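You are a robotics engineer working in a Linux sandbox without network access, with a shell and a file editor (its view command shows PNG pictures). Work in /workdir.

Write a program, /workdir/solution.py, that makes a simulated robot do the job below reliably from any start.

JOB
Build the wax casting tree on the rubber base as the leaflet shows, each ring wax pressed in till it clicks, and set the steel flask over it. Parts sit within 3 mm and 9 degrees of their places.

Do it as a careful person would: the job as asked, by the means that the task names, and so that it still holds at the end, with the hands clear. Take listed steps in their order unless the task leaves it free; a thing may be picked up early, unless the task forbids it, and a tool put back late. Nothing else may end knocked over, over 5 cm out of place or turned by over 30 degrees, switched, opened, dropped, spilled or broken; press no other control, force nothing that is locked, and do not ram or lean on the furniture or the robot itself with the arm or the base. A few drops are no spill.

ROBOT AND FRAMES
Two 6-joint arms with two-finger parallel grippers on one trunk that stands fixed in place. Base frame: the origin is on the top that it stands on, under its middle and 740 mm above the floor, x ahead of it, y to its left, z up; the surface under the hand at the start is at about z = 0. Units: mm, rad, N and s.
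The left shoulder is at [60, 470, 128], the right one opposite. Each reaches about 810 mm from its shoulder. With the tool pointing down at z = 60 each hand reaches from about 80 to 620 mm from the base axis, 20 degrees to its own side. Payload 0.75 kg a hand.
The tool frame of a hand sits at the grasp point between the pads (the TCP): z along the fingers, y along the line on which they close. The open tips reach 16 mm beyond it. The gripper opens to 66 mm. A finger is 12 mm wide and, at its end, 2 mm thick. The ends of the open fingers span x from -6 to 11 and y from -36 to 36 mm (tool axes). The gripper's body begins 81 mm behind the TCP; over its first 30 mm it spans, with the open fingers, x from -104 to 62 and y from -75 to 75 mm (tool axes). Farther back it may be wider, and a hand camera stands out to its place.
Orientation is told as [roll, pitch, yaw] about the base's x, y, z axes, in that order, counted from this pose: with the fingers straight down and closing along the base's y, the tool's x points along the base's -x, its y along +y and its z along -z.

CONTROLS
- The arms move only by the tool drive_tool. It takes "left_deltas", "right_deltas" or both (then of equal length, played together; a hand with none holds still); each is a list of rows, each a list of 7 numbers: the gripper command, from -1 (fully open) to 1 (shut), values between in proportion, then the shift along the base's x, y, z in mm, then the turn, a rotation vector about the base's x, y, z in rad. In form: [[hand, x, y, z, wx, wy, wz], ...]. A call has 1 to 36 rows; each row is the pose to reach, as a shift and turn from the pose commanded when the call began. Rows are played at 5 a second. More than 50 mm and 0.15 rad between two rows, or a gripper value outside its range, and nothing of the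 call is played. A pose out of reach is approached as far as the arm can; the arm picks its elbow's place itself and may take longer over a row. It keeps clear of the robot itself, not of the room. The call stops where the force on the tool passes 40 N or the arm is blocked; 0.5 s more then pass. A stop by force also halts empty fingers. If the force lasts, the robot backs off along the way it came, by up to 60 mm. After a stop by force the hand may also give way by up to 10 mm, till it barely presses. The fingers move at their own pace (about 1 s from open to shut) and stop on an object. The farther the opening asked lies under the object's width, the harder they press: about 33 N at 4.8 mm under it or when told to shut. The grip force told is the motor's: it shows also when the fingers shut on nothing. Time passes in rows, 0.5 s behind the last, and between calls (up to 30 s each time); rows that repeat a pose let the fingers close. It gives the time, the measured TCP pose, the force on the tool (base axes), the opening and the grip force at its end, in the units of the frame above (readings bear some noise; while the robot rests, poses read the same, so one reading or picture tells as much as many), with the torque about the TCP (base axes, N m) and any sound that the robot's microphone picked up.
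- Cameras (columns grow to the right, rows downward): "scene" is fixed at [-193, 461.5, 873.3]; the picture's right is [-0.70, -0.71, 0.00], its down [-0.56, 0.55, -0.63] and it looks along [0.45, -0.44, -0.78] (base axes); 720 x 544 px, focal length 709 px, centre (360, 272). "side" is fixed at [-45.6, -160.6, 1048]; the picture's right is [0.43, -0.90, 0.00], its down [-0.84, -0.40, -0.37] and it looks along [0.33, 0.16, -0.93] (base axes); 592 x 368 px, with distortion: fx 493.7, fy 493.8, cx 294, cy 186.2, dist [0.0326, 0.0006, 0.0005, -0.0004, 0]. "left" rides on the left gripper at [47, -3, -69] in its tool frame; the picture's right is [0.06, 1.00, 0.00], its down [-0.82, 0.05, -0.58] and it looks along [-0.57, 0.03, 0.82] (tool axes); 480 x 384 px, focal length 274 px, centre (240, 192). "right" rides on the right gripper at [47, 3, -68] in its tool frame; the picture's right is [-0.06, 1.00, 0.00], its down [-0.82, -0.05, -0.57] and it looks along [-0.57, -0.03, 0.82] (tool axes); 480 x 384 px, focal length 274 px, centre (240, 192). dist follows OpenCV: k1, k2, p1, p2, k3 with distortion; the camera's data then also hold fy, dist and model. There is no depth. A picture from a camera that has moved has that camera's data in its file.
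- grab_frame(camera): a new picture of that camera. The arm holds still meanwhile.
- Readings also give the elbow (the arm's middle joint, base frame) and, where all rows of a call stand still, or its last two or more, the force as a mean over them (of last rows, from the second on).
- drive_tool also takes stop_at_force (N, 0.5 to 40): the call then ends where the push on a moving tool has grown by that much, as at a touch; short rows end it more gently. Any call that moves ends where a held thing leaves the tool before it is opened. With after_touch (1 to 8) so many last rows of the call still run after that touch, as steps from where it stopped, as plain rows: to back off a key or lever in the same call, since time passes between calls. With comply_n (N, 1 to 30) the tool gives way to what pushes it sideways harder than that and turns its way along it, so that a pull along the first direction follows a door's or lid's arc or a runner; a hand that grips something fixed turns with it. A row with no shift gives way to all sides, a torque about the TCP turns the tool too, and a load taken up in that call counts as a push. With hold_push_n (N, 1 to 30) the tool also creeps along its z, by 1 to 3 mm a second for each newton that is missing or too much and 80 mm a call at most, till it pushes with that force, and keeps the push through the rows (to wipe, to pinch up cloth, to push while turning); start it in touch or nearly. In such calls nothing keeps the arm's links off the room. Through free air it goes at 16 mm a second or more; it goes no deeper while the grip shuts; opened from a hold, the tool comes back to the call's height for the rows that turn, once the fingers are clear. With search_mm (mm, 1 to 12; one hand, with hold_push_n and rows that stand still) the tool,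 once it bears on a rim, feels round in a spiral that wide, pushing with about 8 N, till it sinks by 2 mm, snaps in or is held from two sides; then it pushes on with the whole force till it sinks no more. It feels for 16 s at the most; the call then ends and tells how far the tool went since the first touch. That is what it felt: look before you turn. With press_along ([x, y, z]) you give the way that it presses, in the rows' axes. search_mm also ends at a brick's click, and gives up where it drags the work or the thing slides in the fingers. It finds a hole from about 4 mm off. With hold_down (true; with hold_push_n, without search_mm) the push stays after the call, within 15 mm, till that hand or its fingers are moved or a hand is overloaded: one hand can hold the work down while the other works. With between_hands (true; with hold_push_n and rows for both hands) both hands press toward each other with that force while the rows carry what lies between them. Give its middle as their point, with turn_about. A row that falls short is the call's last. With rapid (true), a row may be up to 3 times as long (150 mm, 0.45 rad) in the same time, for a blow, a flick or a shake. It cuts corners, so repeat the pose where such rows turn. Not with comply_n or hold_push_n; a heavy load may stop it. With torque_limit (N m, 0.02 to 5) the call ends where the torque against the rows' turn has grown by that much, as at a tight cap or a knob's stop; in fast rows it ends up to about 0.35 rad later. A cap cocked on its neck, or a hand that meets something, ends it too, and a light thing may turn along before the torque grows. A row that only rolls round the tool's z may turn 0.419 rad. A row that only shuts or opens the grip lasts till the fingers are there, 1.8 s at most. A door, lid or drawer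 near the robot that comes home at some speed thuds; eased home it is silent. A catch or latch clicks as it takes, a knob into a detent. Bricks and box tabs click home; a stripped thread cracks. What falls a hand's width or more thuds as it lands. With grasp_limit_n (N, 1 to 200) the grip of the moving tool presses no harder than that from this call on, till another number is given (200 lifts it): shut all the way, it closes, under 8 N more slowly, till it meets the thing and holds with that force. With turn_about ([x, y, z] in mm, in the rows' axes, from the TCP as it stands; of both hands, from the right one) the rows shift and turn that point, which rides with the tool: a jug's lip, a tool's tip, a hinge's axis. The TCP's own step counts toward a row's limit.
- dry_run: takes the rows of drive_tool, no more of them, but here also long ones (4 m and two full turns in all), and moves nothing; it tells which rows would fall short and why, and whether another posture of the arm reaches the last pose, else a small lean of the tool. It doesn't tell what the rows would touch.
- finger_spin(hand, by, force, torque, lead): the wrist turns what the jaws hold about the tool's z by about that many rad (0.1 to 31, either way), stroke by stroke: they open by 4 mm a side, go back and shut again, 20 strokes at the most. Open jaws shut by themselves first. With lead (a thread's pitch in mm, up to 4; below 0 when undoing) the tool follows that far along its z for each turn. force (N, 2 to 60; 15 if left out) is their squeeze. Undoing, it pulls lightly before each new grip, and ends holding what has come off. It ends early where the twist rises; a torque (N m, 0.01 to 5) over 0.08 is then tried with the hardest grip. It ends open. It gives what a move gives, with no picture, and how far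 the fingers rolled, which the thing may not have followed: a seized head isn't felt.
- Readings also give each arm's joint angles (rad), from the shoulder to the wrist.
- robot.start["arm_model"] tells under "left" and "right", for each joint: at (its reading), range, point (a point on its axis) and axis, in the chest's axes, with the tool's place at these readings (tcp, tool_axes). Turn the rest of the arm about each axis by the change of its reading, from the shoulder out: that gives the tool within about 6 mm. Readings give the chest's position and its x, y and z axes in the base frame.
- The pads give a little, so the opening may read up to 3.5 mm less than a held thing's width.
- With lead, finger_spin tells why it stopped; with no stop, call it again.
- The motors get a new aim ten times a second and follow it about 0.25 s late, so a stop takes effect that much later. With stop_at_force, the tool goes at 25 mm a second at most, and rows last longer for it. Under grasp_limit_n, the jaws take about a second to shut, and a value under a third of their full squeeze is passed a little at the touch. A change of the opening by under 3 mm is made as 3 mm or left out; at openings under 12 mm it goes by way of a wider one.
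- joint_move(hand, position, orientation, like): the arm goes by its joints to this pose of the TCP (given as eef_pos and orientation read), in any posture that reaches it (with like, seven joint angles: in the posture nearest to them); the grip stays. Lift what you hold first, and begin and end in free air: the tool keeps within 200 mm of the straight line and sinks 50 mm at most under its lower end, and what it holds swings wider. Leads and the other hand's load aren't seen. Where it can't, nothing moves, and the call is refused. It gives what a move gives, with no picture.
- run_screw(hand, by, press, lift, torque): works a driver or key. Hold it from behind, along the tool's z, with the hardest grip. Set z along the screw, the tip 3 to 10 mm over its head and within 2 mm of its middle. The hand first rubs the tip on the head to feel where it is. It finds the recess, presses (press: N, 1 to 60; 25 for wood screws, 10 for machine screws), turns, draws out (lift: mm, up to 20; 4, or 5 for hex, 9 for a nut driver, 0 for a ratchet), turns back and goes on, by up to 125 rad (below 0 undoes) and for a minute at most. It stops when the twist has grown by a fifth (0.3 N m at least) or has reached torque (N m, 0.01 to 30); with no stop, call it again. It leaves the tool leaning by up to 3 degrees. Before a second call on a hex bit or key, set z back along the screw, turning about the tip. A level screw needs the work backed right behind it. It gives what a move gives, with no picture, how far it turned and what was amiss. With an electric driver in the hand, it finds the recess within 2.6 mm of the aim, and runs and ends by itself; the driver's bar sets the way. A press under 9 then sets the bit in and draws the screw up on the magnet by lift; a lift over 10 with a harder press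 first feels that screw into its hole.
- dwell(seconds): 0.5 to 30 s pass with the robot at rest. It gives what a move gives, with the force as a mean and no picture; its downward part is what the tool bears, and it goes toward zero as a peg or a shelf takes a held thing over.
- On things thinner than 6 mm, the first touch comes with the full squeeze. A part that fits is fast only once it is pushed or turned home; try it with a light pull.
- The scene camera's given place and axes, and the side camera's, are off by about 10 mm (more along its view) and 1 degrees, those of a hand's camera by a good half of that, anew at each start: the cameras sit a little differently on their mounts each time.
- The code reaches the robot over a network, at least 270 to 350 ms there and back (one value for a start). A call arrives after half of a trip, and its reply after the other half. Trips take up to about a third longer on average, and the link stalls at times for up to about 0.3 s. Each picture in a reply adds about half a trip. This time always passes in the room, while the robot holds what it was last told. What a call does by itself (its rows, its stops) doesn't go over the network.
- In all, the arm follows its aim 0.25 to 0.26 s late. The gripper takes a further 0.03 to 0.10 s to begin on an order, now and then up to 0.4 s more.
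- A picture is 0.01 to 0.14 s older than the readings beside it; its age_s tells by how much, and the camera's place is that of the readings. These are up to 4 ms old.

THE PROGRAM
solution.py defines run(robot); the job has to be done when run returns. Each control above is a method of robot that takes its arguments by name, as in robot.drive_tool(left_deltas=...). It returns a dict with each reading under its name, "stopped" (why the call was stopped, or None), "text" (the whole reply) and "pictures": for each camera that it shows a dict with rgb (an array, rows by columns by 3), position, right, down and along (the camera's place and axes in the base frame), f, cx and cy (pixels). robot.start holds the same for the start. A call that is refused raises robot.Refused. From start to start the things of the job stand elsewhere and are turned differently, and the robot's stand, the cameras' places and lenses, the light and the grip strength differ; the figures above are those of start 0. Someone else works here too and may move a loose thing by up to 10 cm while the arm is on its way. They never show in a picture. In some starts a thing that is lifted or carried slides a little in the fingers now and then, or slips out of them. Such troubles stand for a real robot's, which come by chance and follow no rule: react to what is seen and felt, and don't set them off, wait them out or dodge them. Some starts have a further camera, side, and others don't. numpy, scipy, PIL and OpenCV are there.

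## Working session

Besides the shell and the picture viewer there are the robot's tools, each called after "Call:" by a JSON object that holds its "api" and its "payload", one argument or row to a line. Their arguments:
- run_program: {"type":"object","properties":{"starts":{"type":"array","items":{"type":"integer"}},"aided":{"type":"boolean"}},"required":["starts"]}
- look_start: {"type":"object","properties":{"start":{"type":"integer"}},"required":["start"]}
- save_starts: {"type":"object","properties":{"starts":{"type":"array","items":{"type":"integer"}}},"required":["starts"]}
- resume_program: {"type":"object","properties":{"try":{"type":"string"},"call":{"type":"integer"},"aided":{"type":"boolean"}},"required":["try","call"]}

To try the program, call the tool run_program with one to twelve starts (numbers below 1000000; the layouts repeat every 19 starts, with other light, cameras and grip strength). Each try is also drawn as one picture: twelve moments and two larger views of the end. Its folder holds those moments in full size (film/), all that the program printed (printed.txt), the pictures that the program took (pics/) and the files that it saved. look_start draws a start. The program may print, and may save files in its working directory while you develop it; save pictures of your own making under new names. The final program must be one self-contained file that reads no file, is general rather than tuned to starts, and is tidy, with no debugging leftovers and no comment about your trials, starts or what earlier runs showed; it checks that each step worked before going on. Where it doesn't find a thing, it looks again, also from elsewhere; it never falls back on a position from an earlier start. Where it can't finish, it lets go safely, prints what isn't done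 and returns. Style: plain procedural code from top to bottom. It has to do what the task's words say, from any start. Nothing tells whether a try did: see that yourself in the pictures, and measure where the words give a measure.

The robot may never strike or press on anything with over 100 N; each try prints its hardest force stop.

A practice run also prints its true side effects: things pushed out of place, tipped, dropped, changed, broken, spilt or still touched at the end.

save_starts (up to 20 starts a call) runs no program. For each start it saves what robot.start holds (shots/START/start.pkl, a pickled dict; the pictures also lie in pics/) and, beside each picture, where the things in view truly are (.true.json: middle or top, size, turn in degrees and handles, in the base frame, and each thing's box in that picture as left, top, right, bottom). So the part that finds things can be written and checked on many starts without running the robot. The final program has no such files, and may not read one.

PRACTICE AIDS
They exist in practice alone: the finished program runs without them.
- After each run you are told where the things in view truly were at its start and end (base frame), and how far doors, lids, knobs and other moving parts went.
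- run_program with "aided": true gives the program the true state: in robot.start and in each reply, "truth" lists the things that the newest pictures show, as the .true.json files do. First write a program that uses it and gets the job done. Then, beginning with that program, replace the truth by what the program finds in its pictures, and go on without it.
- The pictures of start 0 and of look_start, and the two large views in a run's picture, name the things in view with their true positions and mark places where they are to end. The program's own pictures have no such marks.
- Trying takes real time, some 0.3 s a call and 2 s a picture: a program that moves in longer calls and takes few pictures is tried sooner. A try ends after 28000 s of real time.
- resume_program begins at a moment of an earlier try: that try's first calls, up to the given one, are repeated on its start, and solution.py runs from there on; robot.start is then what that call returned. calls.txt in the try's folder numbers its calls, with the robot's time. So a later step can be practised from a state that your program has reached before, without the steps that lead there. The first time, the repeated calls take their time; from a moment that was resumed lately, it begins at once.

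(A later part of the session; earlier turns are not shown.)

```bash
cd /workdir && cat src/p3.py src/p4.py
```

```text
# ---------------------------------------------------------------- arms

UPPER_ARM, FOREARM, TOOL_LENGTH = np.array([59.5, 0, 300]), 300., 199.75
JOINT_LOW = np.array([-3., -1.7, .42, -2.9, .25, -2.95])
JOINT_HIGH = np.array([3., 1.19, 3., 2.9, 2.15, 2.95])
# How far the joints end beyond their aim after a falling and after a rising move: unloaded, and more per N m.
USUAL_LAG = np.array([[2, 5, 0, 2, 4, 2], [-2, -2, -3, -2, -2, -2]]) / 1e3
LOAD_LAG = np.array([[0, 3.6, 4, 12, 9, 0], [0, 1.1, 1, 12, 9, 0]]) / 1e3
STIFFNESS = np.array([43, 265, 227, 10, 37, 10]) * 1e3
PRESSING = 15  # an upward force beyond what the joints' friction alone shows
TIPS = shift(4, 0, 15)
DOWN = turn(y=PI)


def camera_pose(shot):
    u, _, v = np.linalg.svd(np.c_[shot['right'], shot['down'], shot['along']])
    return pose(u @ v, shot['position'])


def tool_reading(name, reply):
    return pose(Rotation.from_euler('xyz', reply[name + '_orientation']).as_matrix(), reply[name + '_eef_pos']) @ DOWN


def new_arm(name, start):
    """errors holds 6 joint offsets, 4 joint sags per N m, and a nudge of the hand on the wrist."""
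    read = tool_reading(name, start)
    shot = start['pictures'].get(name) or world.robot.grab_frame(camera=name)['pictures'][name]
    camera = inv(read) @ camera_pose(shot)
    shoulder = np.add(start['arm_model'][name]['point'][1], start['chest position'])
    arm = Record(name=name, shoulder=shoulder, side=np.sign(shoulder[1]), errors=np.zeros(16), cast=np.ones(3),
                 camera=inv(TIPS) @ camera, aim=read, aim_known=False, grip=-1., lag=USUAL_LAG.copy(), owner=None)
    take_readings(arm, start)
    return arm


def joints(arm, tool):
    """Joint angles for a tool pose, with the elbow up; a pose out of reach gives a straight arm."""
    wrist = apply(tool, [0, 0, -TOOL_LENGTH]) - arm.shoulder
    upper, crook = norm(UPPER_ARM), np.arctan2(UPPER_ARM[0], UPPER_ARM[2])
    bend = np.arccos(np.clip((wrist @ wrist - upper ** 2 - FOREARM ** 2) / (2 * upper * FOREARM), -1, 1))
    lean = np.arctan2(norm(wrist[:2]), wrist[2]) - np.arctan2(FOREARM * np.sin(bend), upper + FOREARM * np.cos(bend))
    waist = np.arctan2(wrist[1], wrist[0])
    M = turn(y=-lean - bend) @ turn(z=-waist) @ tool
    return np.array([waist, lean - crook, bend + crook, np.arctan2(M[1, 2], M[0, 2]),
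                     np.arccos(np.clip(M[2, 2], -1, 1)), np.arctan2(M[2, 1], -M[2, 0])])


def chain(arm, q):
    """A point on each joint's axis, the axes, and the tool's pose."""
    frames = [shift(*arm.shoulder) @ turn(z=q[0])]
    for link in (turn(y=q[1]), shift(*UPPER_ARM) @ turn(y=q[2]), shift(z=FOREARM) @ turn(z=q[3]),
                 turn(y=q[4]), turn(z=q[5])):
        frames.append(frames[-1] @ link)
    frames = np.array(frames)
    return frames[:, :3, 3], frames[range(6), :3, [2, 1, 1, 2, 1, 2]], frames[5] @ shift(z=TOOL_LENGTH)


def jacobian(arm, q, point):
    origins, axes, _ = chain(arm, q)
    return np.r_[np.cross(axes, point - origins).T, axes.T]


def weight_torques(arm, q):
    origins, axes, tool = chain(arm, q)
    torque = np.zeros(6)
    for n, mass, centre in ((2, .8, .3 * origins[1] + .7 * origins[2]), (3, .75, .4 * origins[2] + .6 * origins[3]),
                            (6, .85, apply(tool, [-12, 0, -115]))):
        torque[:n] += np.cross(axes[:n], centre - origins[:n])[:, 2] * -.00981 * mass
    return torque


def lags(arm, q):
    return arm.lag + LOAD_LAG * weight_torques(arm, q)


def error_terms(arm, q):
    """How the joint offsets and the sag under the arm's own weight add to the joint angles."""
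    return np.c_[np.eye(6), np.diag(weight_torques(arm, q))[:, 1:5]]


def true_hand(arm, read):
    q = joints(arm, read)
    return chain(arm, q + error_terms(arm, q) @ arm.errors[:10])[2] @ nudge(TIPS, arm.errors[10:])


def joints_for(arm, hand):
    """The joint readings at which the hand truly has this pose."""
    q = joints(arm, hand @ inv(nudge(TIPS, arm.errors[10:])))
    return q - error_terms(arm, q) @ arm.errors[:10]


def aim_for(arm, hand):
    """The joint angles to ask for, so that the hand comes near this pose from any side."""
    q = joints_for(arm, hand)
    return q - lags(arm, q).mean(0)


def joint_room(arm, hand):
    q = joints(arm, hand @ inv(TIPS)) - arm.errors[:6]
    return min((q - JOINT_LOW).min(), (JOINT_HIGH - q).min())


def take_readings(arm, reply):
    arm.reply, arm.read, arm.opening = reply, tool_reading(arm.name, reply), reply[arm.name + '_opening']
    arm.force = np.array(reply.get(arm.name + '_mean force', reply[arm.name + '_ft_force']))
    arm.T = true_hand(arm, arm.read)


def has_lost_hold(arm):
    return any(arm.opening < max(thing.width - 3, 1.2) or 'left the tool' in str(arm.reply['stopped'])
               for thing in load(arm)[:1])


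def listen(heard):
    """Shares the clicks that were heard out among the things that the fingers work on."""
    clicks = heard.count('snap') + heard.count('click') - heard.count('pop')
    for thing in world.touched:
        thing.clicks = np.clip(thing.clicks + clicks / len(world.touched), 0, 1)


def drive(arm, aims, **options):
    """Plays tool poses as rows."""
    for first in range(0, len(aims), 36):
        part = aims[first:first + 36]
        rows = [[arm.grip, *diff(aim, arm.aim).tolist()] for aim in part]
        try:
            take_readings(arm, world.robot.drive_tool(**{arm.name + '_deltas': rows}, **options))
        except world.robot.Refused as refusal:
            raise Trouble(f'a move was refused: {refusal}')
        arm.aim = part[-1]
        listen(str(arm.reply.get('heard')))
        if arm.reply['stopped'] or 'out of reach' in arm.reply['text']:
            arm.aim, arm.aim_known = arm.read, False
            raise Trouble(f'the {arm.name} arm did not get there: {arm.reply["stopped"] or "out of reach"}')


def pin_aim(arm):
    """Rows count from the commanded pose; an absolute move in free air makes that known again."""
    if not arm.aim_known:
        angles = Rotation.from_matrix((arm.aim @ DOWN)[:3, :3]).as_euler('xyz')
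        try:
            take_readings(arm, world.robot.joint_move(hand=arm.name, position=arm.aim[:3, 3].tolist(),
                                                      orientation=angles.tolist(),
                                                      like=arm.reply[arm.name + '_joint angles']))
            arm.aim_known = True
        except world.robot.Refused:
            pass


def move(arm, stations, step=40.):
    """Drives from the present aim through these joint angles, by at most step mm a row."""
    aims, q = [], joints(arm, arm.aim)
    for goal in stations:
        goal = np.clip(goal, JOINT_LOW - .025, JOINT_HIGH + .025)
        for n in range(1, 200):
            way = [chain(arm, q + (goal - q) * k / n)[2] for k in range(n + 1)]
            if all(norm(d[:3]) < step and norm(d[3:]) < .145 for d in map(diff, way[1:], way)):
                break
        aims, q = aims + way[1:], goal
    drive(arm, aims)


def set_opening(arm, opening, **options):
    arm.grip = float(np.clip(1 - opening / 33, -1, 1))
    drive(arm, [arm.aim] * 2, **options)


def look(arm):
    shot = world.robot.grab_frame(camera=arm.name)['pictures'][arm.name]
    pic = Record(arm=arm, rgb=shot['rgb'], f=shot['f'], centre=np.array([shot['cx'], shot['cy']]) - .5,
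                 read=arm.read, opening=arm.opening)
    locate_camera(pic)
    return develop(pic)


def locate_camera(pic):
    pic.hand = true_hand(pic.arm, pic.read)
    pic.T = pic.hand @ pic.arm.camera


# ---------------------------------------------------------------- survey

# Views of the table: bearing from the shoulder toward the table's middle, distance from
# the shoulder, height, and the hand's swivel, backward lean and sideways lean.
VIEWS = [(.2, 350, 250, 0, .15, 0), (.6, 400, 240, -.6, .3, -.15), (1., 430, 225, 0, .15, 0),
         (1.15, 440, 200, -1.2, .35, -.2), (1.3, 390, 230, .5, .3, .1), (1.75, 250, 240, 0, .45, 0),
         (1.2, 260, 240, -.5, .3, .25), (.8, 330, 200, 1., .4, .2), (.6, 230, 240, 0, .3, 0),
         (.1, 240, 240, .4, .5, -.2)]
PARKED = (.05, 280, 240, 0, 0, 0)
WANTED = {('base', 'black'): 1, ('flask', 'steel'): 1, ('rod', 'red'): 1, ('spacer', 'red'): 1,
          ('runner', 'orange'): 1, ('runner', 'yellow'): 1,
          ('blue', 'blue'): 4, ('green', 'green'): 4, ('purple', 'purple'): 1}


def view_pose(arm, bearing, distance, height, swivel, back, sideways):
    way = -arm.side
    return (on_table(*arm.shoulder[:2], way * bearing) @ shift(distance, 0, height) @ turn(z=way * swivel)
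            @ turn(way * sideways, back) @ DOWN)


def fit_fingers(pic, camera):
    """How well the fingers' outline fits, and the camera's pose on the hand that follows from it."""
    bare = amended(pic, opening=1e3, T=pic.hand @ camera)
    pair = [new_thing(kind, 'black', T) for kind, (_, T, _) in zip(('finger', 'thumb'), fingers(pic))]
    result = fit(bare, pair, trust([8, 8, 8, .01, .01, .01]), 50, (25, 18, 12, 8, 5, 3, 2))
    return result.score, inv(result.T @ shift(y=-pic.opening / 2)) @ bare.T


def calibrate_camera(arm, pics):
    """Finds the camera's colour cast and its true place on the hand."""
    arm.cast = np.median([colour_cast(pic.rgb[:len(pic.rgb) // 2]) for pic in pics], 0)
    rough = [fit_fingers(develop(pic), arm.camera @ shift(z=depth))
             for pic, depth in zip(pics, np.linspace(-22, 22, len(pics)))]
    start = pose(arm.camera[:3, :3], max(rough, key=lambda r: r[0])[1][:3, 3])
    fine = sorted((fit_fingers(pic, start) for pic in pics), key=lambda r: -r[0])
    arm.camera = nudge(start, np.median([diff(camera, start) for _, camera in fine[:7]], 0))
    for pic in pics:
        locate_camera(pic)


def sightings(pics, slack):
    seen = []
    for pic in pics:
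        for colour in KINDS:
            for thing in detect(pic, colour, slack):
                thing.pic, thing.in_camera = pic, inv(pic.T) @ thing.T
                seen.append(thing)
    return seen


def group_sightings(seen, gate):
    """Lists of the sightings that show one and the same thing, the clearest first."""
    groups = []
    for thing in sorted(seen, key=lambda t: -t.merit):
        near = [(apart(g[0].T, thing.T), k) for k, g in enumerate(groups)
                if (g[0].kind, g[0].colour, g[0].rest) == (thing.kind, thing.colour, thing.rest)
                and not any(t.pic is thing.pic for t in g)]
        if near and min(near)[0] < gate:
            groups[min(near)[1]].append(thing)
        else:
            groups.append([thing])
    return sorted(groups, key=lambda g: -sum(t.merit - .6 for t in g))


def calibrate_arms(pics, groups):
    """Adjusts both arms' errors till all views agree on where things rest on the table."""
    sigma = np.r_[np.tile([.03] * 6 + [.004] * 4 + [1.2] * 3 + [.005] * 3, 2), [.002] * 6 * len(pics),
                  [100.] * 2 * len(groups)]
    spots = [np.mean([t.T[:2, 3] for t in g], 0) for g in groups]
    x = np.r_[world.arms[0].errors, world.arms[1].errors, np.zeros(len(sigma) - 32)]
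    for softness in (1e5, 1e4, 1e3, 100, 20, 10, 10):
        A, b = np.diag(sigma ** -2), -x / sigma ** 2
        for g, group in enumerate(groups):
            for thing in group:
                arm, lie = thing.pic.arm, RESTS[thing.kind][thing.rest][0]
                own = 16 * (arm is world.arms[1]) + np.arange(16)
                play = 32 + 6 * [p is thing.pic for p in pics].index(True) + np.arange(6)
                spot = 32 + 6 * len(pics) + 2 * g + np.arange(2)
                q = joints(arm, thing.pic.read)
                terms = error_terms(arm, q)
                hand = chain(arm, q + terms @ x[own[:10]] + x[play])[2] @ nudge(TIPS, x[own[10:]])
                T, R = hand @ arm.camera @ thing.in_camera, hand[:3, :3]
                miss = np.r_[T[:2, 3] - spots[g] - x[spot], T[2, 3] - lie[2, 3],
                             np.cross(UP, T[:3, :3] @ lie[2, :3])[:2]]
                by_joints = jacobian(arm, q, T[:3, 3])
                by_hand = np.block([[R, np.cross(R.T, T[:3, 3] - hand[:3, 3]).T], [0 * R, R]])
                J = np.c_[by_joints @ terms, by_hand, by_joints, -np.eye(6, 2)][:5]
                sight = np.r_[T[:3, 3] - thing.pic.T[:3, 3], 0, 0] * .2 / thing.shape.radius
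                spread = np.linalg.inv(thing.fit.info + trust([30, 30, 30, .3, .3, .3]))[:5, :5]
                W = np.linalg.inv(4 * spread + np.outer(sight, sight) + np.diag([.05, .05, .05, 1e-5, 1e-5]))
                W /= 1 + miss @ W @ miss / softness
                index = np.r_[own, play, spot]
                A[np.ix_(index, index)] += J.T @ W @ J
                b[index] -= J.T @ W @ miss
        x += np.linalg.solve(A, b)
    world.arms[0].errors, world.arms[1].errors = x[:16], x[16:32]
    for pic in pics:
        locate_camera(pic)


def settled(thing):
    """A thing's pose set flat on the table, the way that it rests."""
    lie = RESTS[thing.kind][thing.rest][0] if thing.rest else shift()
    spot = thing.T @ inv(lie)
    return on_table(*spot[:2, 3], yaw_of(spot)) @ lie


def holder_of(thing):
    """The rack or block in which a thing stands, if any."""
    for t in world.things:
        if thing.rest == 'racked' and t.colour == 'wood':
            if (abs(apply(inv(t.T), thing.T[:3, 3])) < t.shape.cloud.max(0))[:2].all():
                return t


def sweep(pics, points, tangents, spots):
    """For each spot (x, y), how well an outline set down there lies on edges in all pictures."""
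    total, count = np.zeros(len(spots)), np.zeros(len(spots))
    points = (points + np.c_[spots, np.zeros(len(spots))][:, None]).astype(np.float32)
    for pic in pics:
        shade = np.log(cv2.GaussianBlur(pic.luma, (0, 0), 1.2) + 20)
        slope = np.dstack([cv2.Sobel(shade, cv2.CV_32F, 1, 0), cv2.Sobel(shade, cv2.CV_32F, 0, 1)])
        doubled = (slope[..., 0] + 1j * slope[..., 1]) ** 2
        doubled = cv2.GaussianBlur((doubled / (abs(doubled) + .02)).view(np.float32).reshape(slope.shape), (0, 0), 1.5)
        clear = cv2.erode((render(pic, fingers(pic)) == 0).astype(np.uint8), np.ones((13, 13)))
        pixels = project(pic, points)
        way = project(pic, points + tangents) - pixels
        angle = 2 * np.arctan2(way[..., 1], way[..., 0])
        edge = sample(doubled, pixels)
        shown = in_view(pic, pixels) & (sample(clear, pixels, cv2.INTER_NEAREST) > 0)
        total -= ((edge[..., 0] * np.cos(angle) + edge[..., 1] * np.sin(angle)) * shown).sum(1)
        count += shown.sum(1)
    return total / (count + points.shape[1])


def find_leaflet(pics):
    s = np.linspace(0, 1, 12)[:, None]
    lines = [([0, -210, 0], [0, 210, 0]), ([0, 0, 0], [0, 210, 0]),
             ([0, -210, 0], [100, 0, 198]), ([0, 210, 0], [100, 0, 198])]
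    points = np.concatenate([a + s * np.array(d) for a, d in lines])
    tangents = np.concatenate([np.tile(d / norm(d), (len(s), 1)) for _, d in lines])
    spots, found = grid(330, 600, -200, 200, 5), []
    for yaw in np.arange(-.2, .21, .02):
        merit = sweep(pics, apply(turn(z=yaw), points), apply(turn(z=yaw), tangents), spots)
        found.append((merit.max(), *spots[merit.argmax()], yaw))
    return new_thing('leaflet', None, on_table(*max(found)[1:]))


def find_flask(pics, spots):
    """The flask's rim and the near half of its foot stand out as edges, though its colour does not."""
    points = np.r_[43 * circle(32) + 120 * UP, 45 * circle(16)]
    solid = np.concatenate([apply(t.T, t.shape.cloud) for t in world.things if t.colour is None])
    spots = spots[cKDTree(solid[:, :2]).query(spots)[0] > 35]
    tangents = np.cross(UP, np.r_[circle(32), circle(16)])
    merit = np.concatenate([sweep(pics, points, tangents, some) for some in np.array_split(spots, 6)])
    return new_thing('flask', 'steel', on_table(*spots[merit.argmax()]), 'upright') if merit.max() > .2 else None


def wood_share(pics, cells):
    """For each of these points, the share of the pictures that show wood there."""
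    votes, views = np.zeros((2, *cells.shape[:2]))
    flask = [(t.shape, t.T, t.colour) for t in world.things if t.kind == 'flask']
    for pic in pics:
        pixels = project(pic, cells)
        shown = in_view(pic, pixels) & (sample(render(pic, fingers(pic) + flask), pixels, cv2.INTER_NEAREST) == 0)
        shown = shown * (1 - sample(pic.masks['blue'] + pic.masks['red'], pixels))
        votes, views = votes + shown * sample(pic.masks['wood'], pixels), views + shown
    return votes / (views + .17)


def find_back_wall(pics):
    """How far ahead the table ends with its wooden edging; a wall may stand right behind it."""
    cells = np.dstack([*np.mgrid[520:900:4., -480:480:8.], np.zeros((95, 120))])
    wood = wood_share(pics, cells).mean(1)
    return cells[(wood > (wood.min() + wood.max()) / 2).argmax(), 0, 0] + 18


def find_holders(pics):
    """The wooden racks and the rod's block, from a map of where the pictures show wood."""
    cells = np.dstack([*np.mgrid[0:600:2., -500:500:2.], np.full((300, 500), 16.)])
    wood = cv2.morphologyEx((wood_share(pics, cells) > .6).astype(np.uint8), cv2.MORPH_CLOSE, np.ones((15, 15)))
    wood = cv2.morphologyEx(wood, cv2.MORPH_OPEN, np.ones((7, 7)))
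    found = []
    for contour in cv2.findContours(wood, cv2.RETR_EXTERNAL, cv2.CHAIN_APPROX_NONE)[0]:
        (x, y), (a, b), angle = cv2.minAreaRect(cells[contour[:, 0, 1], contour[:, 0, 0], :2].astype(np.float32))
        kind = 'rack' if 150 < max(a, b) < 245 else 'block' if 38 < max(a, b) < 70 else None
        if kind and 24 < min(a, b) < 55:
            found.append(new_thing(kind, 'wood', on_table(x, y, np.radians(angle) + (a > b) * PI / 2)))
    return found


def missing():
    return {key: n - sum((t.kind, t.colour) == key for t in world.things) for key, n in WANTED.items()}


def adopt(groups):
    """Takes the best-seen things into the world, as far as such things are missing."""
    for group in groups:
        thing = group[0]
        if missing()[thing.kind, thing.colour] and not any(
                t.colour == thing.colour and apart(place(t), thing.T) < 14 for t in world.things):
            thing.T[:2, 3] = np.median([t.T[:2, 3] for t in group], 0)
            if holder_of(thing):
                thing.T[:3, :3] = holder_of(thing).T[:3, :3]
            world.things.append(new_thing(thing.kind, thing.colour, settled(thing), thing.rest))


def understand(pics):
    """Calibrates cameras and arms on the first pictures, and maps the table."""
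    for arm in world.arms:
        calibrate_camera(arm, [pic for pic in pics if pic.arm is arm])
    seen = sightings(pics, 12)
    for gate, unsure in ((40, ('rod', 'blue')), (14, ('rod',))):
        groups = group_sightings([t for t in seen if t.kind not in unsure], gate)
        calibrate_arms(pics, [g for g in groups if len(g) > 1])
        for thing in seen:
            thing.T = thing.pic.T @ thing.in_camera
    world.things = [find_leaflet(pics), new_thing('post', None, shift(x=-5))]
    world.things += [new_thing('pedestal', None, shift(*arm.shoulder[:2])) for arm in world.arms]
    world.things += filter(None, [find_flask(pics, grid(-40, 600, -520, 520, 5))])
    world.things += find_holders(pics)
    world.back_wall = find_back_wall(pics)
    groups = group_sightings(sightings(pics, 2), 12)
    calibrate_arms(pics, [g for g in groups if len(g) > 1])
    adopt(groups)


def survey():
    """Both hands look the table over from above. What they miss is marked to be searched for."""
    for arm in world.arms:
        pin_aim(arm)
        move(arm, [joints_for(arm, view_pose(arm, *PARKED))])
    pics = []
    for arm in world.arms:
        for view in VIEWS:
            move(arm, [joints_for(arm, view_pose(arm, *view))] * 2)
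            pics.append(look(arm))
        move(arm, [joints_for(arm, view_pose(arm, *PARKED))])
    understand(pics)
    middle = np.mean([t.T[:2, 3] for t in world.things], 0)
    world.astray = [new_thing(*key, on_table(*middle)) for key, count in missing().items() for _ in range(count)]
    world.things += world.astray
    world.base = part('base', 'black')
    checkpoint('survey')
```

```bash
cd /workdir && cat src/p5.py src/p6.py
```

```text
# ---------------------------------------------------------------- keeping clear

# Gripper rail, camera, bracket and wrist in the hand's frame, as lowest and highest corner.
HAND_BOXES = np.array([[(-34, -75, -127), (26, 75, -96)], [(26, -25, -135), (59, 25, -79)],
                       [(-108, -30, -165), (-30, 30, -116)], [(-35, -40, -245), (35, 40, -127)]], float)


def other(arm):
    return world.arms[arm is world.arms[0]]


def cloud_of(things):
    return np.concatenate([apply(place(t), t.shape.cloud) for t in things])


def obstacles(arm):
    """Points on everything but what the arm holds, and on the other hand."""
    hand = np.concatenate([box(*corners.T.ravel())[::9, 0] for corners in HAND_BOXES])
    return np.r_[cloud_of(all_but(*world.astray, *load(arm)) + tree()), apply(other(arm).T, hand)]


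def outside(margins):
    return norm(np.maximum(margins, 0)) + np.minimum(margins.max(-1), 0)


def elbow_room(arm, hand):
    """How far the upper arm and the wrist stay inside the table's edge, beyond which a wall may stand."""
    q = joints(arm, hand @ inv(TIPS)) - arm.errors[:6]
    outward = max(arm.side * UPPER_ARM[2] * np.sin(q[1]) * np.sin(q[0]),
                  arm.side * (apply(hand, [-40, 0, -140]) - arm.shoulder)[1] + 30)
    return 90 - outward


def finger_room(points, opening):
    """How far the fingers stay from these points of the hand's frame."""
    x, y, z = points.T
    y = abs(y) - opening / 2
    x0, x1, y0, y1 = (np.interp(-z, [-s[4] for s in FINGER], [s[k] for s in FINGER]) for k in range(4))
    margins = np.c_[np.maximum(x0 - x, x - x1), np.maximum(y0 - y, y - y1), np.maximum(z, -96 - z)]
    return outside(margins).min(initial=99)


def clearance(arm, hand, opening, points):
    """The room left around the fingers, and around the rest of the hand and the forearm."""
    origins = chain(arm, joints(arm, hand @ inv(TIPS)))[0]
    elbow, forearm = origins[2], origins[3] - origins[2]
    tall = points[points[:, 2] > origins[3, 2] - 110] - elbow
    body = norm(tall - np.outer(np.clip(tall @ forearm / FOREARM ** 2, 0, 1), forearm)).min(initial=99) - 45
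    body = min(body, 10 + 4 * (elbow_room(arm, hand) - 10))
    local = apply(inv(hand), points)
    local = local[(abs(local - [-25, 0, -110]) < [125, 115, 160]).all(1)]
    for low, high in HAND_BOXES:
        body = min(body, outside(np.maximum(low - local, local - high)).min(initial=99),
                   hand[2, 3] + np.minimum(hand[2, :3] * low, hand[2, :3] * high).sum(),
                   world.back_wall - hand[0, 3] - np.maximum(hand[0, :3] * low, hand[0, :3] * high).sum())
    for T in world.bumps:  # where a hand was stopped on its way, something unseen may stand
        body = min(body, 11 + norm(diff(hand, T) * [1, 1, 1, 150, 150, 150]) / 6)
    return finger_room(local, opening), body


def raised(arm, hand, height, inward=0.):
    """The pose at another height, moved toward or away from the shoulder as far as the arm needs."""
    toward = np.r_[arm.shoulder[:2] - hand[:2, 3], 0]
    poses = [shift(*toward / norm(toward) * (inward + d) + (height - hand[2, 3]) * UP) @ hand
             for d in sorted(range(-160, 130, 5), key=abs)]
    return next((T for T in poses if joint_room(arm, T) > -.02 and elbow_room(arm, T) > 13), poses[0])


def route_room(arm, poses, points, near):
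    """The room for the hand and its load, step by step on the way through these poses."""
    carried = apply(inv(arm.T), cloud_of(load(arm)))[::5] if load(arm) else np.zeros((1, 3))
    rooms = []
    for q in subdivide(np.array([joints_for(arm, T) for T in poses]), .09):
        hand = true_hand(arm, chain(arm, np.clip(q, JOINT_LOW, JOINT_HIGH))[2])
        cargo = apply(hand, carried)
        rooms.append(min(25, cargo[:, 2].min(), near.query(cargo, distance_upper_bound=25)[0].min(),
                         *clearance(arm, hand, arm.opening, points)))
        if rooms[-1] < min(rooms[0], 0):
            break
    return rooms


def climb(arm, hand, height):
    return [hand] + [raised(arm, hand, z) for z in np.linspace(hand[2, 3], max(height, hand[2, 3]), 4)[1:]]


def travel(arm, goal):
    """Goes up, across as low as is safe, and down to the goal."""
    points, lowest = obstacles(arm), max(min(arm.T[2, 3], goal[2, 3]), 55)
    near, routes, safe = cKDTree(points), [], lowest
    if apart(arm.T, goal) > 80:  # high enough for loose things, wherever someone may have put them
        line = np.linspace(arm.T[:2, 3], goal[:2, 3])
        hanging = arm.T[2, 3] - cloud_of(load(arm))[:, 2].min() if load(arm) else 0
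        safe = max([lowest] + [cloud_of([t])[:, 2].max() + hanging + 20 for t in world.things
                               if t.rest and norm(line - t.T[:2, 3]).min() < t.shape.radius + 170])
    heights = [*np.arange(safe, 330, 30), *np.arange(safe - 20, lowest, -30)]
    for inward, height in [(d, h) for d in (0, 60, -60, 140) for h in heights]:
        up, down = climb(arm, arm.T, height), climb(arm, goal, height)
        across = [up[-1], *[raised(arm, T, T[2, 3], inward) for T in (up[-1], down[-1]) if inward], down[-1]]
        room = min(route_room(arm, across, points, near))
        for rooms in [route_room(arm, leg, points, near) for leg in (up, down) if room > 0]:
            if min(rooms) < min(rooms[0] - 3, 8):
                room = min(room, *rooms)
        routes.append((room, up + across + down[::-1]))
        if room > 21:
            break
    room, poses = max(routes, key=first)
    if room < 2:
        raise NoWay('there is no clear way for the arm')
    pin_aim(arm)
    poses = [T for T, before in zip(poses[1:-1], poses) if norm(diff(T, before)) > .01] + [goal]
    try:
        move(arm, [aim_for(arm, T) for T in poses], 30 if load(arm) else 42)
    except Trouble:
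        world.bumps += [] if has_lost_hold(arm) else [arm.T, goal]
        raise


def steer(arm, goal, step=6., free=True):
    """Moves the hand straight to the goal, leading each joint by the lag that it has in that direction."""
    way = diff(goal, arm.T)
    count = int(max(norm(way[:3]) / step, norm(way[3:]) / .06)) + 1
    path = np.array([joints_for(arm, nudge(arm.T, way * k / count)) for k in range(count + 1)])
    if abs(np.diff(path, axis=0)).max() > .5:
        raise Trouble('the arm cannot follow a straight line there')
    rising = .5 + np.clip((path[-1] - path[0]) / .003, -.5, .5)
    share = np.array([1 - rising, rising])
    move(arm, np.r_[path, path[-1:]] - (share * lags(arm, path[-1])).sum(0))
    if free and arm.force[2] < PRESSING:
        arm.lag += .35 * share * np.clip(joints(arm, arm.read) - path[-1], -.02, .02)


def settle_at(arm, goal, tolerance=1., tries=3, **how):
    for _ in range(tries):
        steer(arm, goal, **how)
        if norm(diff(arm.T, goal) * [1, 1, .6, 30, 30, 30]) < tolerance or arm.force[2] > PRESSING:
            break


def park(arm):
    if norm(arm.T[:3, 3] - view_pose(arm, *PARKED)[:3, 3]) > 40:
        travel(arm, view_pose(arm, *PARKED))


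def visit(arm, goal):
    park(other(arm))
    travel(arm, goal)


# ---------------------------------------------------------------- planning

TILTS = (0, .25, -.25, .5, -.5)
ROUND = np.arange(12) * PI / 6
RINGS = ('blue', 'green', 'purple')
# The turns after which each kind of thing is the same as before.
SYMMETRIES = dict(rod=QUARTERS, runner=QUARTERS, flask=[turn(z=a) for a in ROUND],
                  spacer=[turn(z=a) @ flip for a in ROUND for flip in (shift(), shift(z=34) @ turn(x=PI))],
                  **{kind: QUARTERS[::2] for kind in RINGS})
SOCKETS = [(0, BRANCH), (BRANCH, 0), (-BRANCH, 0), (0, -BRANCH)]  # from the back to the front


def fan(point, yaws, tilts, width, depth=0., cost=0.):
    """Grasps about a point of a thing: the hand's pose in the thing's frame, the width, and a price."""
    return [Record(T=point @ turn(z=yaw) @ turn(y=tilt) @ DOWN @ shift(z=depth), width=width, cost=cost, skew=shift())
            for yaw in yaws for tilt in tilts]


def grasps(kind):
    """What lies flat is taken at half a right angle, so that the opposite lean stands it up."""
    square, across, steep = ROUND[::3], ROUND[3::6], (1.25, PI / 2, 1.9)
    if kind == 'rod':
        return (fan(shift(z=33), square, TILTS, 8.) + fan(shift(z=33), square, [.785], 8., -1)
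                + fan(shift(z=38), square, steep, 8., 1.5))
    if kind == 'runner':
        found = [g for tilt in TILTS for g in fan(shift(z=2.2 + 5 * abs(tilt)), square + PI / 4, [tilt], 23.4)]
        for socket in [quarter @ shift(BRANCH, 0, 6) for quarter in QUARTERS]:
            found += fan(socket, ROUND[[0, 1, 5, 6, 7, 11]], TILTS + (.8, -.8), 10.2, 2.5, 14)
            found += fan(socket @ turn(x=PI), (0, PI), (.95, -.95), 10.2, 1, 14)
            found += fan(socket @ turn(x=PI), (0, PI), (0, .5, -.5, 1.5, -1.5, 2, -2), 10.2, 2.5, 40)
        return found
    if kind == 'spacer':
        return [g for end in SYMMETRIES[kind][:2] for z in (20, 26)
                for g in fan(end @ shift(z=z), ROUND, TILTS + (.785,), 17.8, 3, (z - 20) / 3)
                ] + fan(shift(z=17), ROUND, [PI / 2], 17.8, 6)
    if kind == 'flask':
        return [g for bearing in ROUND for g in fan(turn(z=bearing) @ shift(0, 43.7, 102), (0, PI), TILTS, 2.7)]
    found = fan(shift(z=-3.7), across, TILTS, 21.3, 1) + fan(shift(z=-3.7), across, (.65, .785), 21.3, 0, 2)
    found += fan(shift(z=-3), across, [.95], 21.3, .6, 2)
    for roll in (0, .4, -.4):
        price = 2 + 5 * abs(roll)
        found += fan(turn(y=roll) @ shift(z=3), across, [2.15], 21.3, .6, price)
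        found += fan(turn(y=roll + PI) @ shift(z=-3.7), across, [.785], 21.3, 0, price)
        for side in (roll, roll + PI):
            found += fan(turn(y=side), across, steep, 21.3, 1.4, price)
            found += fan(turn(y=side) @ shift(x=9.2), across, [PI / 2], 4.8, 1.8, price + 12)
    height, width = dict(blue=(3.5, 7.2), green=(2, 9.8), purple=(5, 14))[kind]
    return found + fan(shift(z=height), (0, PI), TILTS, width)


def odd_grasps(kind):
    """More ways to take a fallen ring, wherever stem and head leave room: across it, or by its wall, faces or head."""
    angles, cloud = np.arange(24) * PI / 12, SHAPES[kind].cloud
    found = [] if kind == 'blue' else fan(shift(z=10), (0, PI), angles, dict(green=9.8, purple=14)[kind], 4.5, 12)
    for spin in [turn(y=roll) for roll in angles]:
        found += fan(spin @ shift(z=9.5), (0, PI), (0, .4, -.4), 7.2, 5.5, 10)
        for depth, price in ((1.9, 10), (0, 15)):
            found += fan(spin, [PI / 2], angles, 21.3, .5 + .8 * depth, price + 6 * abs(spin[2, 0]))
            found += fan(spin @ shift(x=9.2), ROUND[3::6], angles[abs(np.sin(angles)) > .7], 4.8, depth, price + 10)
    ends = cloud[norm(cloud[:, ::2]) > 11]
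    return [grasp for grasp in found if finger_room(apply(inv(grasp.T), ends), grasp.width) > -.4]


def skewed(kind, square):
    """These grasps of a ring, with the fingers also set at it askew; it turns to them as they close."""
    found = [amended(grasp, T=grasp.T @ turn(x, 0, z), skew=turn(x, 0, z), cost=grasp.cost + 20 * np.hypot(x, z))
             for grasp in square for x in TILTS[:5 if grasp.width < 8 else 3]
             for z in TILTS[:5 if 5 < grasp.width < 15 else 1]]
    return [grasp for grasp in found if finger_room(apply(inv(grasp.T), SHAPES[kind].cloud), grasp.width + 8) > 0]


def stem_hidden(thing, T, camera):
    """The shares of a plain ring's stem, the only sign of its roll, that its band and the rod hide from a camera."""
    if thing.kind != 'blue':
        return np.zeros(2)
    sight = cKDTree(np.linspace(apply(T, -STEM_TIP * UP), camera[:3, 3], 120))
    band, rod = apply(T, thing.shape.centres[thing.shape.centres[:, 2] > -10]), cloud_of([part('rod', 'red')])
    return np.clip([1 - sight.query(band)[0].min() / 3, 2 - sight.query(rod)[0].min() / 3], 0, 1)


def pose_cost(arm, hand, opening, points, rise, slack=0.):
    """How awkward a pose of the hand is; infinite where it is out of reach or would touch something."""
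    lean = np.arccos(np.clip(-hand[2, 2], -1, 1))
    if lean > 1 + .15 * slack or hand[2, 3] + slack < abs(hand[2, :2]) @ [4.9, opening / 2]:
        return np.inf
    room = min(joint_room(arm, hand), joint_room(arm, shift(z=rise) @ hand)) + .04 * slack
    if room < .03 or elbow_room(arm, shift(z=rise) @ hand) < 8 - 6 * slack:
        return np.inf
    by_fingers, by_body = np.add(clearance(arm, hand, opening, points), [2.3 * slack, 6 * slack])
    if by_fingers < .8 or by_body < 10:
        return np.inf
    stretch = max(0, .85 - joints(arm, hand @ inv(TIPS))[2])
    return .4 / room + 25 * stretch + 16 / (by_fingers + 1) + 40 / by_body + 5 * lean - hand[2, 0] + 8 * abs(hand[2, 1])


def cost_of(way):
    return way.cost


def surroundings(spot, *ignored):
    """Points on the things around a spot, thinned out with distance."""
    points = cloud_of(all_but(*ignored))
    return np.r_[points[norm(points[:, :2] - spot) < 70], points[::7]]


def options(thing, poses, margin, rise, slack=0., more_grasps=()):
    """The ways in which an arm can hold a thing at one of the poses, the least awkward first."""
    points, found = surroundings(poses[0][:2, 3], thing), []
    for grasp in [*grasps(thing.kind), *more_grasps]:
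        for arm in world.arms:
            cost, k = min((pose_cost(arm, T @ grasp.T, grasp.width + margin, points, rise, slack), k)
                          for k, T in enumerate(poses))
            if cost < np.inf:
                found.append(Record(cost=cost + grasp.cost, arm=arm, grasp=grasp, thing=thing, goal=poses[k],
                                    opening=grasp.width + margin, entry=UP, exit=UP, rest=None))
    return sorted(found, key=cost_of)


def ways_to_take(thing, slack):
    """The options for picking a thing up, each with the sides from which the hand comes and to which it leaves."""
    def free(way, side, opening):
        return all(pose_cost(way.arm, shift(*s * side) @ thing.T @ way.grasp.T, opening, points, 0, slack) < np.inf
                   for s in ((8, 20, 35) if thing.rest else (4, 9, 15, 24, 35)))

    points, body, found = surroundings(thing.T[:2, 3], thing), cloud_of([thing]), []
    odd = odd_grasps(thing.kind) if thing.kind in RINGS and (not thing.rest or thing.rest == 'lying' and slack) else []
    ways = options(thing, [thing.T], 12 - 4 * slack, 35, slack, odd if thing.rest else skewed(thing.kind, odd))
    for way in ways:
        way.cost += 7 * sum(norm(diff(T, way.grasp.T) * [1, 1, 1, 15, 15, 15]) < 8 for T in thing.tried[bool(thing.rest):])
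    ways.sort(key=cost_of)
    if thing.rest:
        return [way for way in ways if free(way, UP, way.opening)]
    near = cKDTree(points)
    exits = sorted(((sum(near.query(body + s * side)[0].min() < 2.5 for s in range(8, 60, 4)) + 1 - side[2], side)
                    for side in np.r_[[UP], .6 * circle(12) + .8 * UP, .8 * circle(12) + .6 * UP]), key=first)
    for way in ways[:40]:
        way.entry = -(thing.T @ way.grasp.T)[:3, 2]
        snags, way.exit = next((row for row in exits[:12] if free(way, row[1], way.grasp.width)), (np.inf, UP))
        way.cost = 3 * way.cost + 8 * snags + 30 * (1 - way.entry[2])
        if way.cost < np.inf and free(way, way.entry, way.opening):
            found.append(way)
    return sorted(found, key=cost_of)


def swivel_cost(ring, angle):
    """The price of putting a ring in turned, to be set square later. Amid the green ones there is little room for it."""
    return 25 * min(abs(angle), PI if ring.kind == 'purple' else .25)


def ways_to_mount(thing, seat, rise, slack):
    found = []
    for swivel in (0, .15, -.15, PI / 2) if slack and thing.kind in RINGS else [0]:
        for way in options(thing, [seat @ turn(z=swivel) @ S for S in SYMMETRIES[thing.kind]], 0, rise, slack):
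            camera = way.goal @ way.grasp.T @ way.arm.camera
            blind = 90 if way.grasp.width < 15 else 20  # held by its faces, a ring rolls easily
            way.cost += swivel_cost(thing, swivel) + stem_hidden(thing, way.goal, camera) @ [blind, 25]
            if way.grasp.cost < 10:
                found.append(way)
    return sorted(found, key=cost_of)


def free_spots(thing, *ends):
    """Spots of the table with room for a thing, those nearest to the given poses first."""
    spots = grid(20, 480, -400, 400, 20)
    room = cKDTree(cloud_of(all_but(thing))[:, :2]).query(spots)[0] - min(thing.shape.radius, 46)
    detour = sum(norm(spots - T[:2, 3]) ** 2 for T in ends) ** .5 + 4 * np.maximum(45 - room, 0)
    if thing.kind == 'flask':  # tall, and so kept away from the work
        work = cKDTree([t.T[:2, 3] for t in all_but(thing) if t.rest] + [world.base.T[:2, 3]])
        detour += 4 * np.maximum(240 - work.query(spots)[0], 0)
    return spots[room > 16][np.argsort(detour[room > 16])]


def good_rests(kind):
    """The ways to leave a thing on the table, as (name, pose) with each of its like sides up."""
    found = {}
    for rest, (lie, _) in RESTS[kind].items():
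        if rest == ('lying' if kind in RINGS + ('rod',) else 'upright'):
            found.update({tuple((lie @ S)[2].round(2)): (rest, lie @ S) for S in SYMMETRIES[kind]})
    return list(found.values())


def best_way(ways, T, points):
    """Of these ways to hold a thing, the one that suits the pose T best, with the cost of both."""
    return min(((w.cost + pose_cost(w.arm, T @ w.grasp.T, w.grasp.width + 12, points, 35), w) for w in ways), key=first)


def plan_relay(takes, mounts):
    """Where to set a thing down so that it can be taken again, by either arm, in a way that mounts it."""
    thing, plans = takes[0].thing, []
    reach = 560 + 44 * (thing.kind == 'flask')
    for rest, lie in good_rests(thing.kind):
        now, later = ([w for w in ways if (lie @ w.grasp.T)[2, 2] < -.54][:30] for ways in (takes, mounts))
        spots = [spot for spot in free_spots(thing, thing.T, world.base.T)
                 if all(any(norm(spot - w.arm.shoulder[:2]) < reach for w in ways) for ways in (now, later))]
        for spot in spots[:12] + spots[12:200:8]:
            points = surroundings(spot, thing)
            for T in [on_table(*spot, yaw) @ lie for yaw in ROUND]:
                price = best_way(later, T, points)[0]
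                if price < min(map(cost_of, plans), default=np.inf):
                    cost, way = best_way(now, T, points)
                    plans.append(amended(way, cost=cost + price, goal=T, rest=rest))
    return plans


def plan_move(things, seat, rise):
    """The best next move for one of these things: to the seat, to a resting pose, or else just into the open."""
    plans = [Record(cost=np.inf)]
    for slack in (0, .5, 1):
        choices = [(ways_to_take(thing, slack), ways_to_mount(thing, seat, rise, slack)) for thing in things]
        for takes, mounts in choices:
            for take in takes:
                take.cost += 30 * slack
                plans += [amended(take, cost=take.cost + way.cost, goal=seat) for way in mounts
                          if way.arm is take.arm and np.array_equal(way.grasp.T, take.grasp.T)]
                if take.thing.rest in (None, 'inverted'):
                    plans.append(amended(take, cost=take.cost + 40, goal=None))
        for takes, mounts in choices:
            if takes and mounts and min(map(cost_of, plans)) > takes[0].cost + mounts[0].cost + 16:
                plans += plan_relay(takes, mounts)
        if min(map(cost_of, plans)) < 50 + 30 * slack:
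            break
    return min(plans, key=cost_of)


def plan_step(things, seat, rise):
    """The best next move toward mounting one of these things; that may be to set the flask out of the way."""
    plan, flask = plan_move(things, seat, rise), part('flask', 'steel')
    if plan.cost > 50 and things[0] is not flask:
        world.things = all_but(flask)
        in_the_way = plan_move(things, seat, rise).cost < plan.cost - 20
        world.things.append(flask)
        for way in ways_to_take(flask, .5)[:1] if in_the_way else []:
            return amended(way, goal=None)
    if plan.cost == np.inf:
        raise Trouble(f'neither arm can bring the {title(things[0])} to its place')
    return plan


def plan_twist(ring, goal):
    """How to turn a mounted ring toward the goal: the way to hold it, its like side, and the angle that remains."""
    points = surroundings(goal[:2, 3], ring)
    for slack, share in ((.5, 1), (1, 1), (.5, .6), (1, .6), (1, .3)):
        found = []
        for way in options(ring, [place(ring)], 10, 35, slack):
            for S in SYMMETRIES[ring.kind]:
                twist = diff(goal @ S, place(ring))
                hands = [nudge(place(ring), twist * s) @ way.grasp.T for s in (0, share / 2, share)]
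                if abs(twist[5]) < 2.1 and np.ptp([joints_for(way.arm, hand) for hand in hands], axis=0).max() < 2.4:
                    cost = max(pose_cost(way.arm, hand, way.opening - 5, points, 35, slack) for hand in hands)
                    if cost < np.inf:
                        found.append((way.cost + cost + abs(twist[5]), way, S, (1 - share) * twist[5]))
        if found:
            return min(found, key=first)[1:]
    raise Trouble(f'neither arm can straighten the {title(ring)}')


def choose_front():
    """Turns the base's frame by quarters till a leaning hand comes at the tree most easily from its -y side."""
    def cost(arm, T):
        return min(pose_cost(arm, T @ shift(z=90) @ turn(z=-PI / 2) @ turn(y=.85) @ DOWN, 22, points, 20), 99)

    def effort(T):
        greens = min(sum(cost(arm, T @ shift(*socket)) for socket in SOCKETS)
                     + .005 * sum(norm(t.T[:3, 3] - arm.shoulder) for t in loose('green', 'green'))
                     for arm in world.arms)
        return greens + min(cost(arm, T @ Q) for arm in world.arms for Q in QUARTERS[1::2])

    base, points = world.base, surroundings(world.base.T[:2, 3], *tree())
    base.T = min((base.T @ Q for Q in QUARTERS), key=effort)
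```

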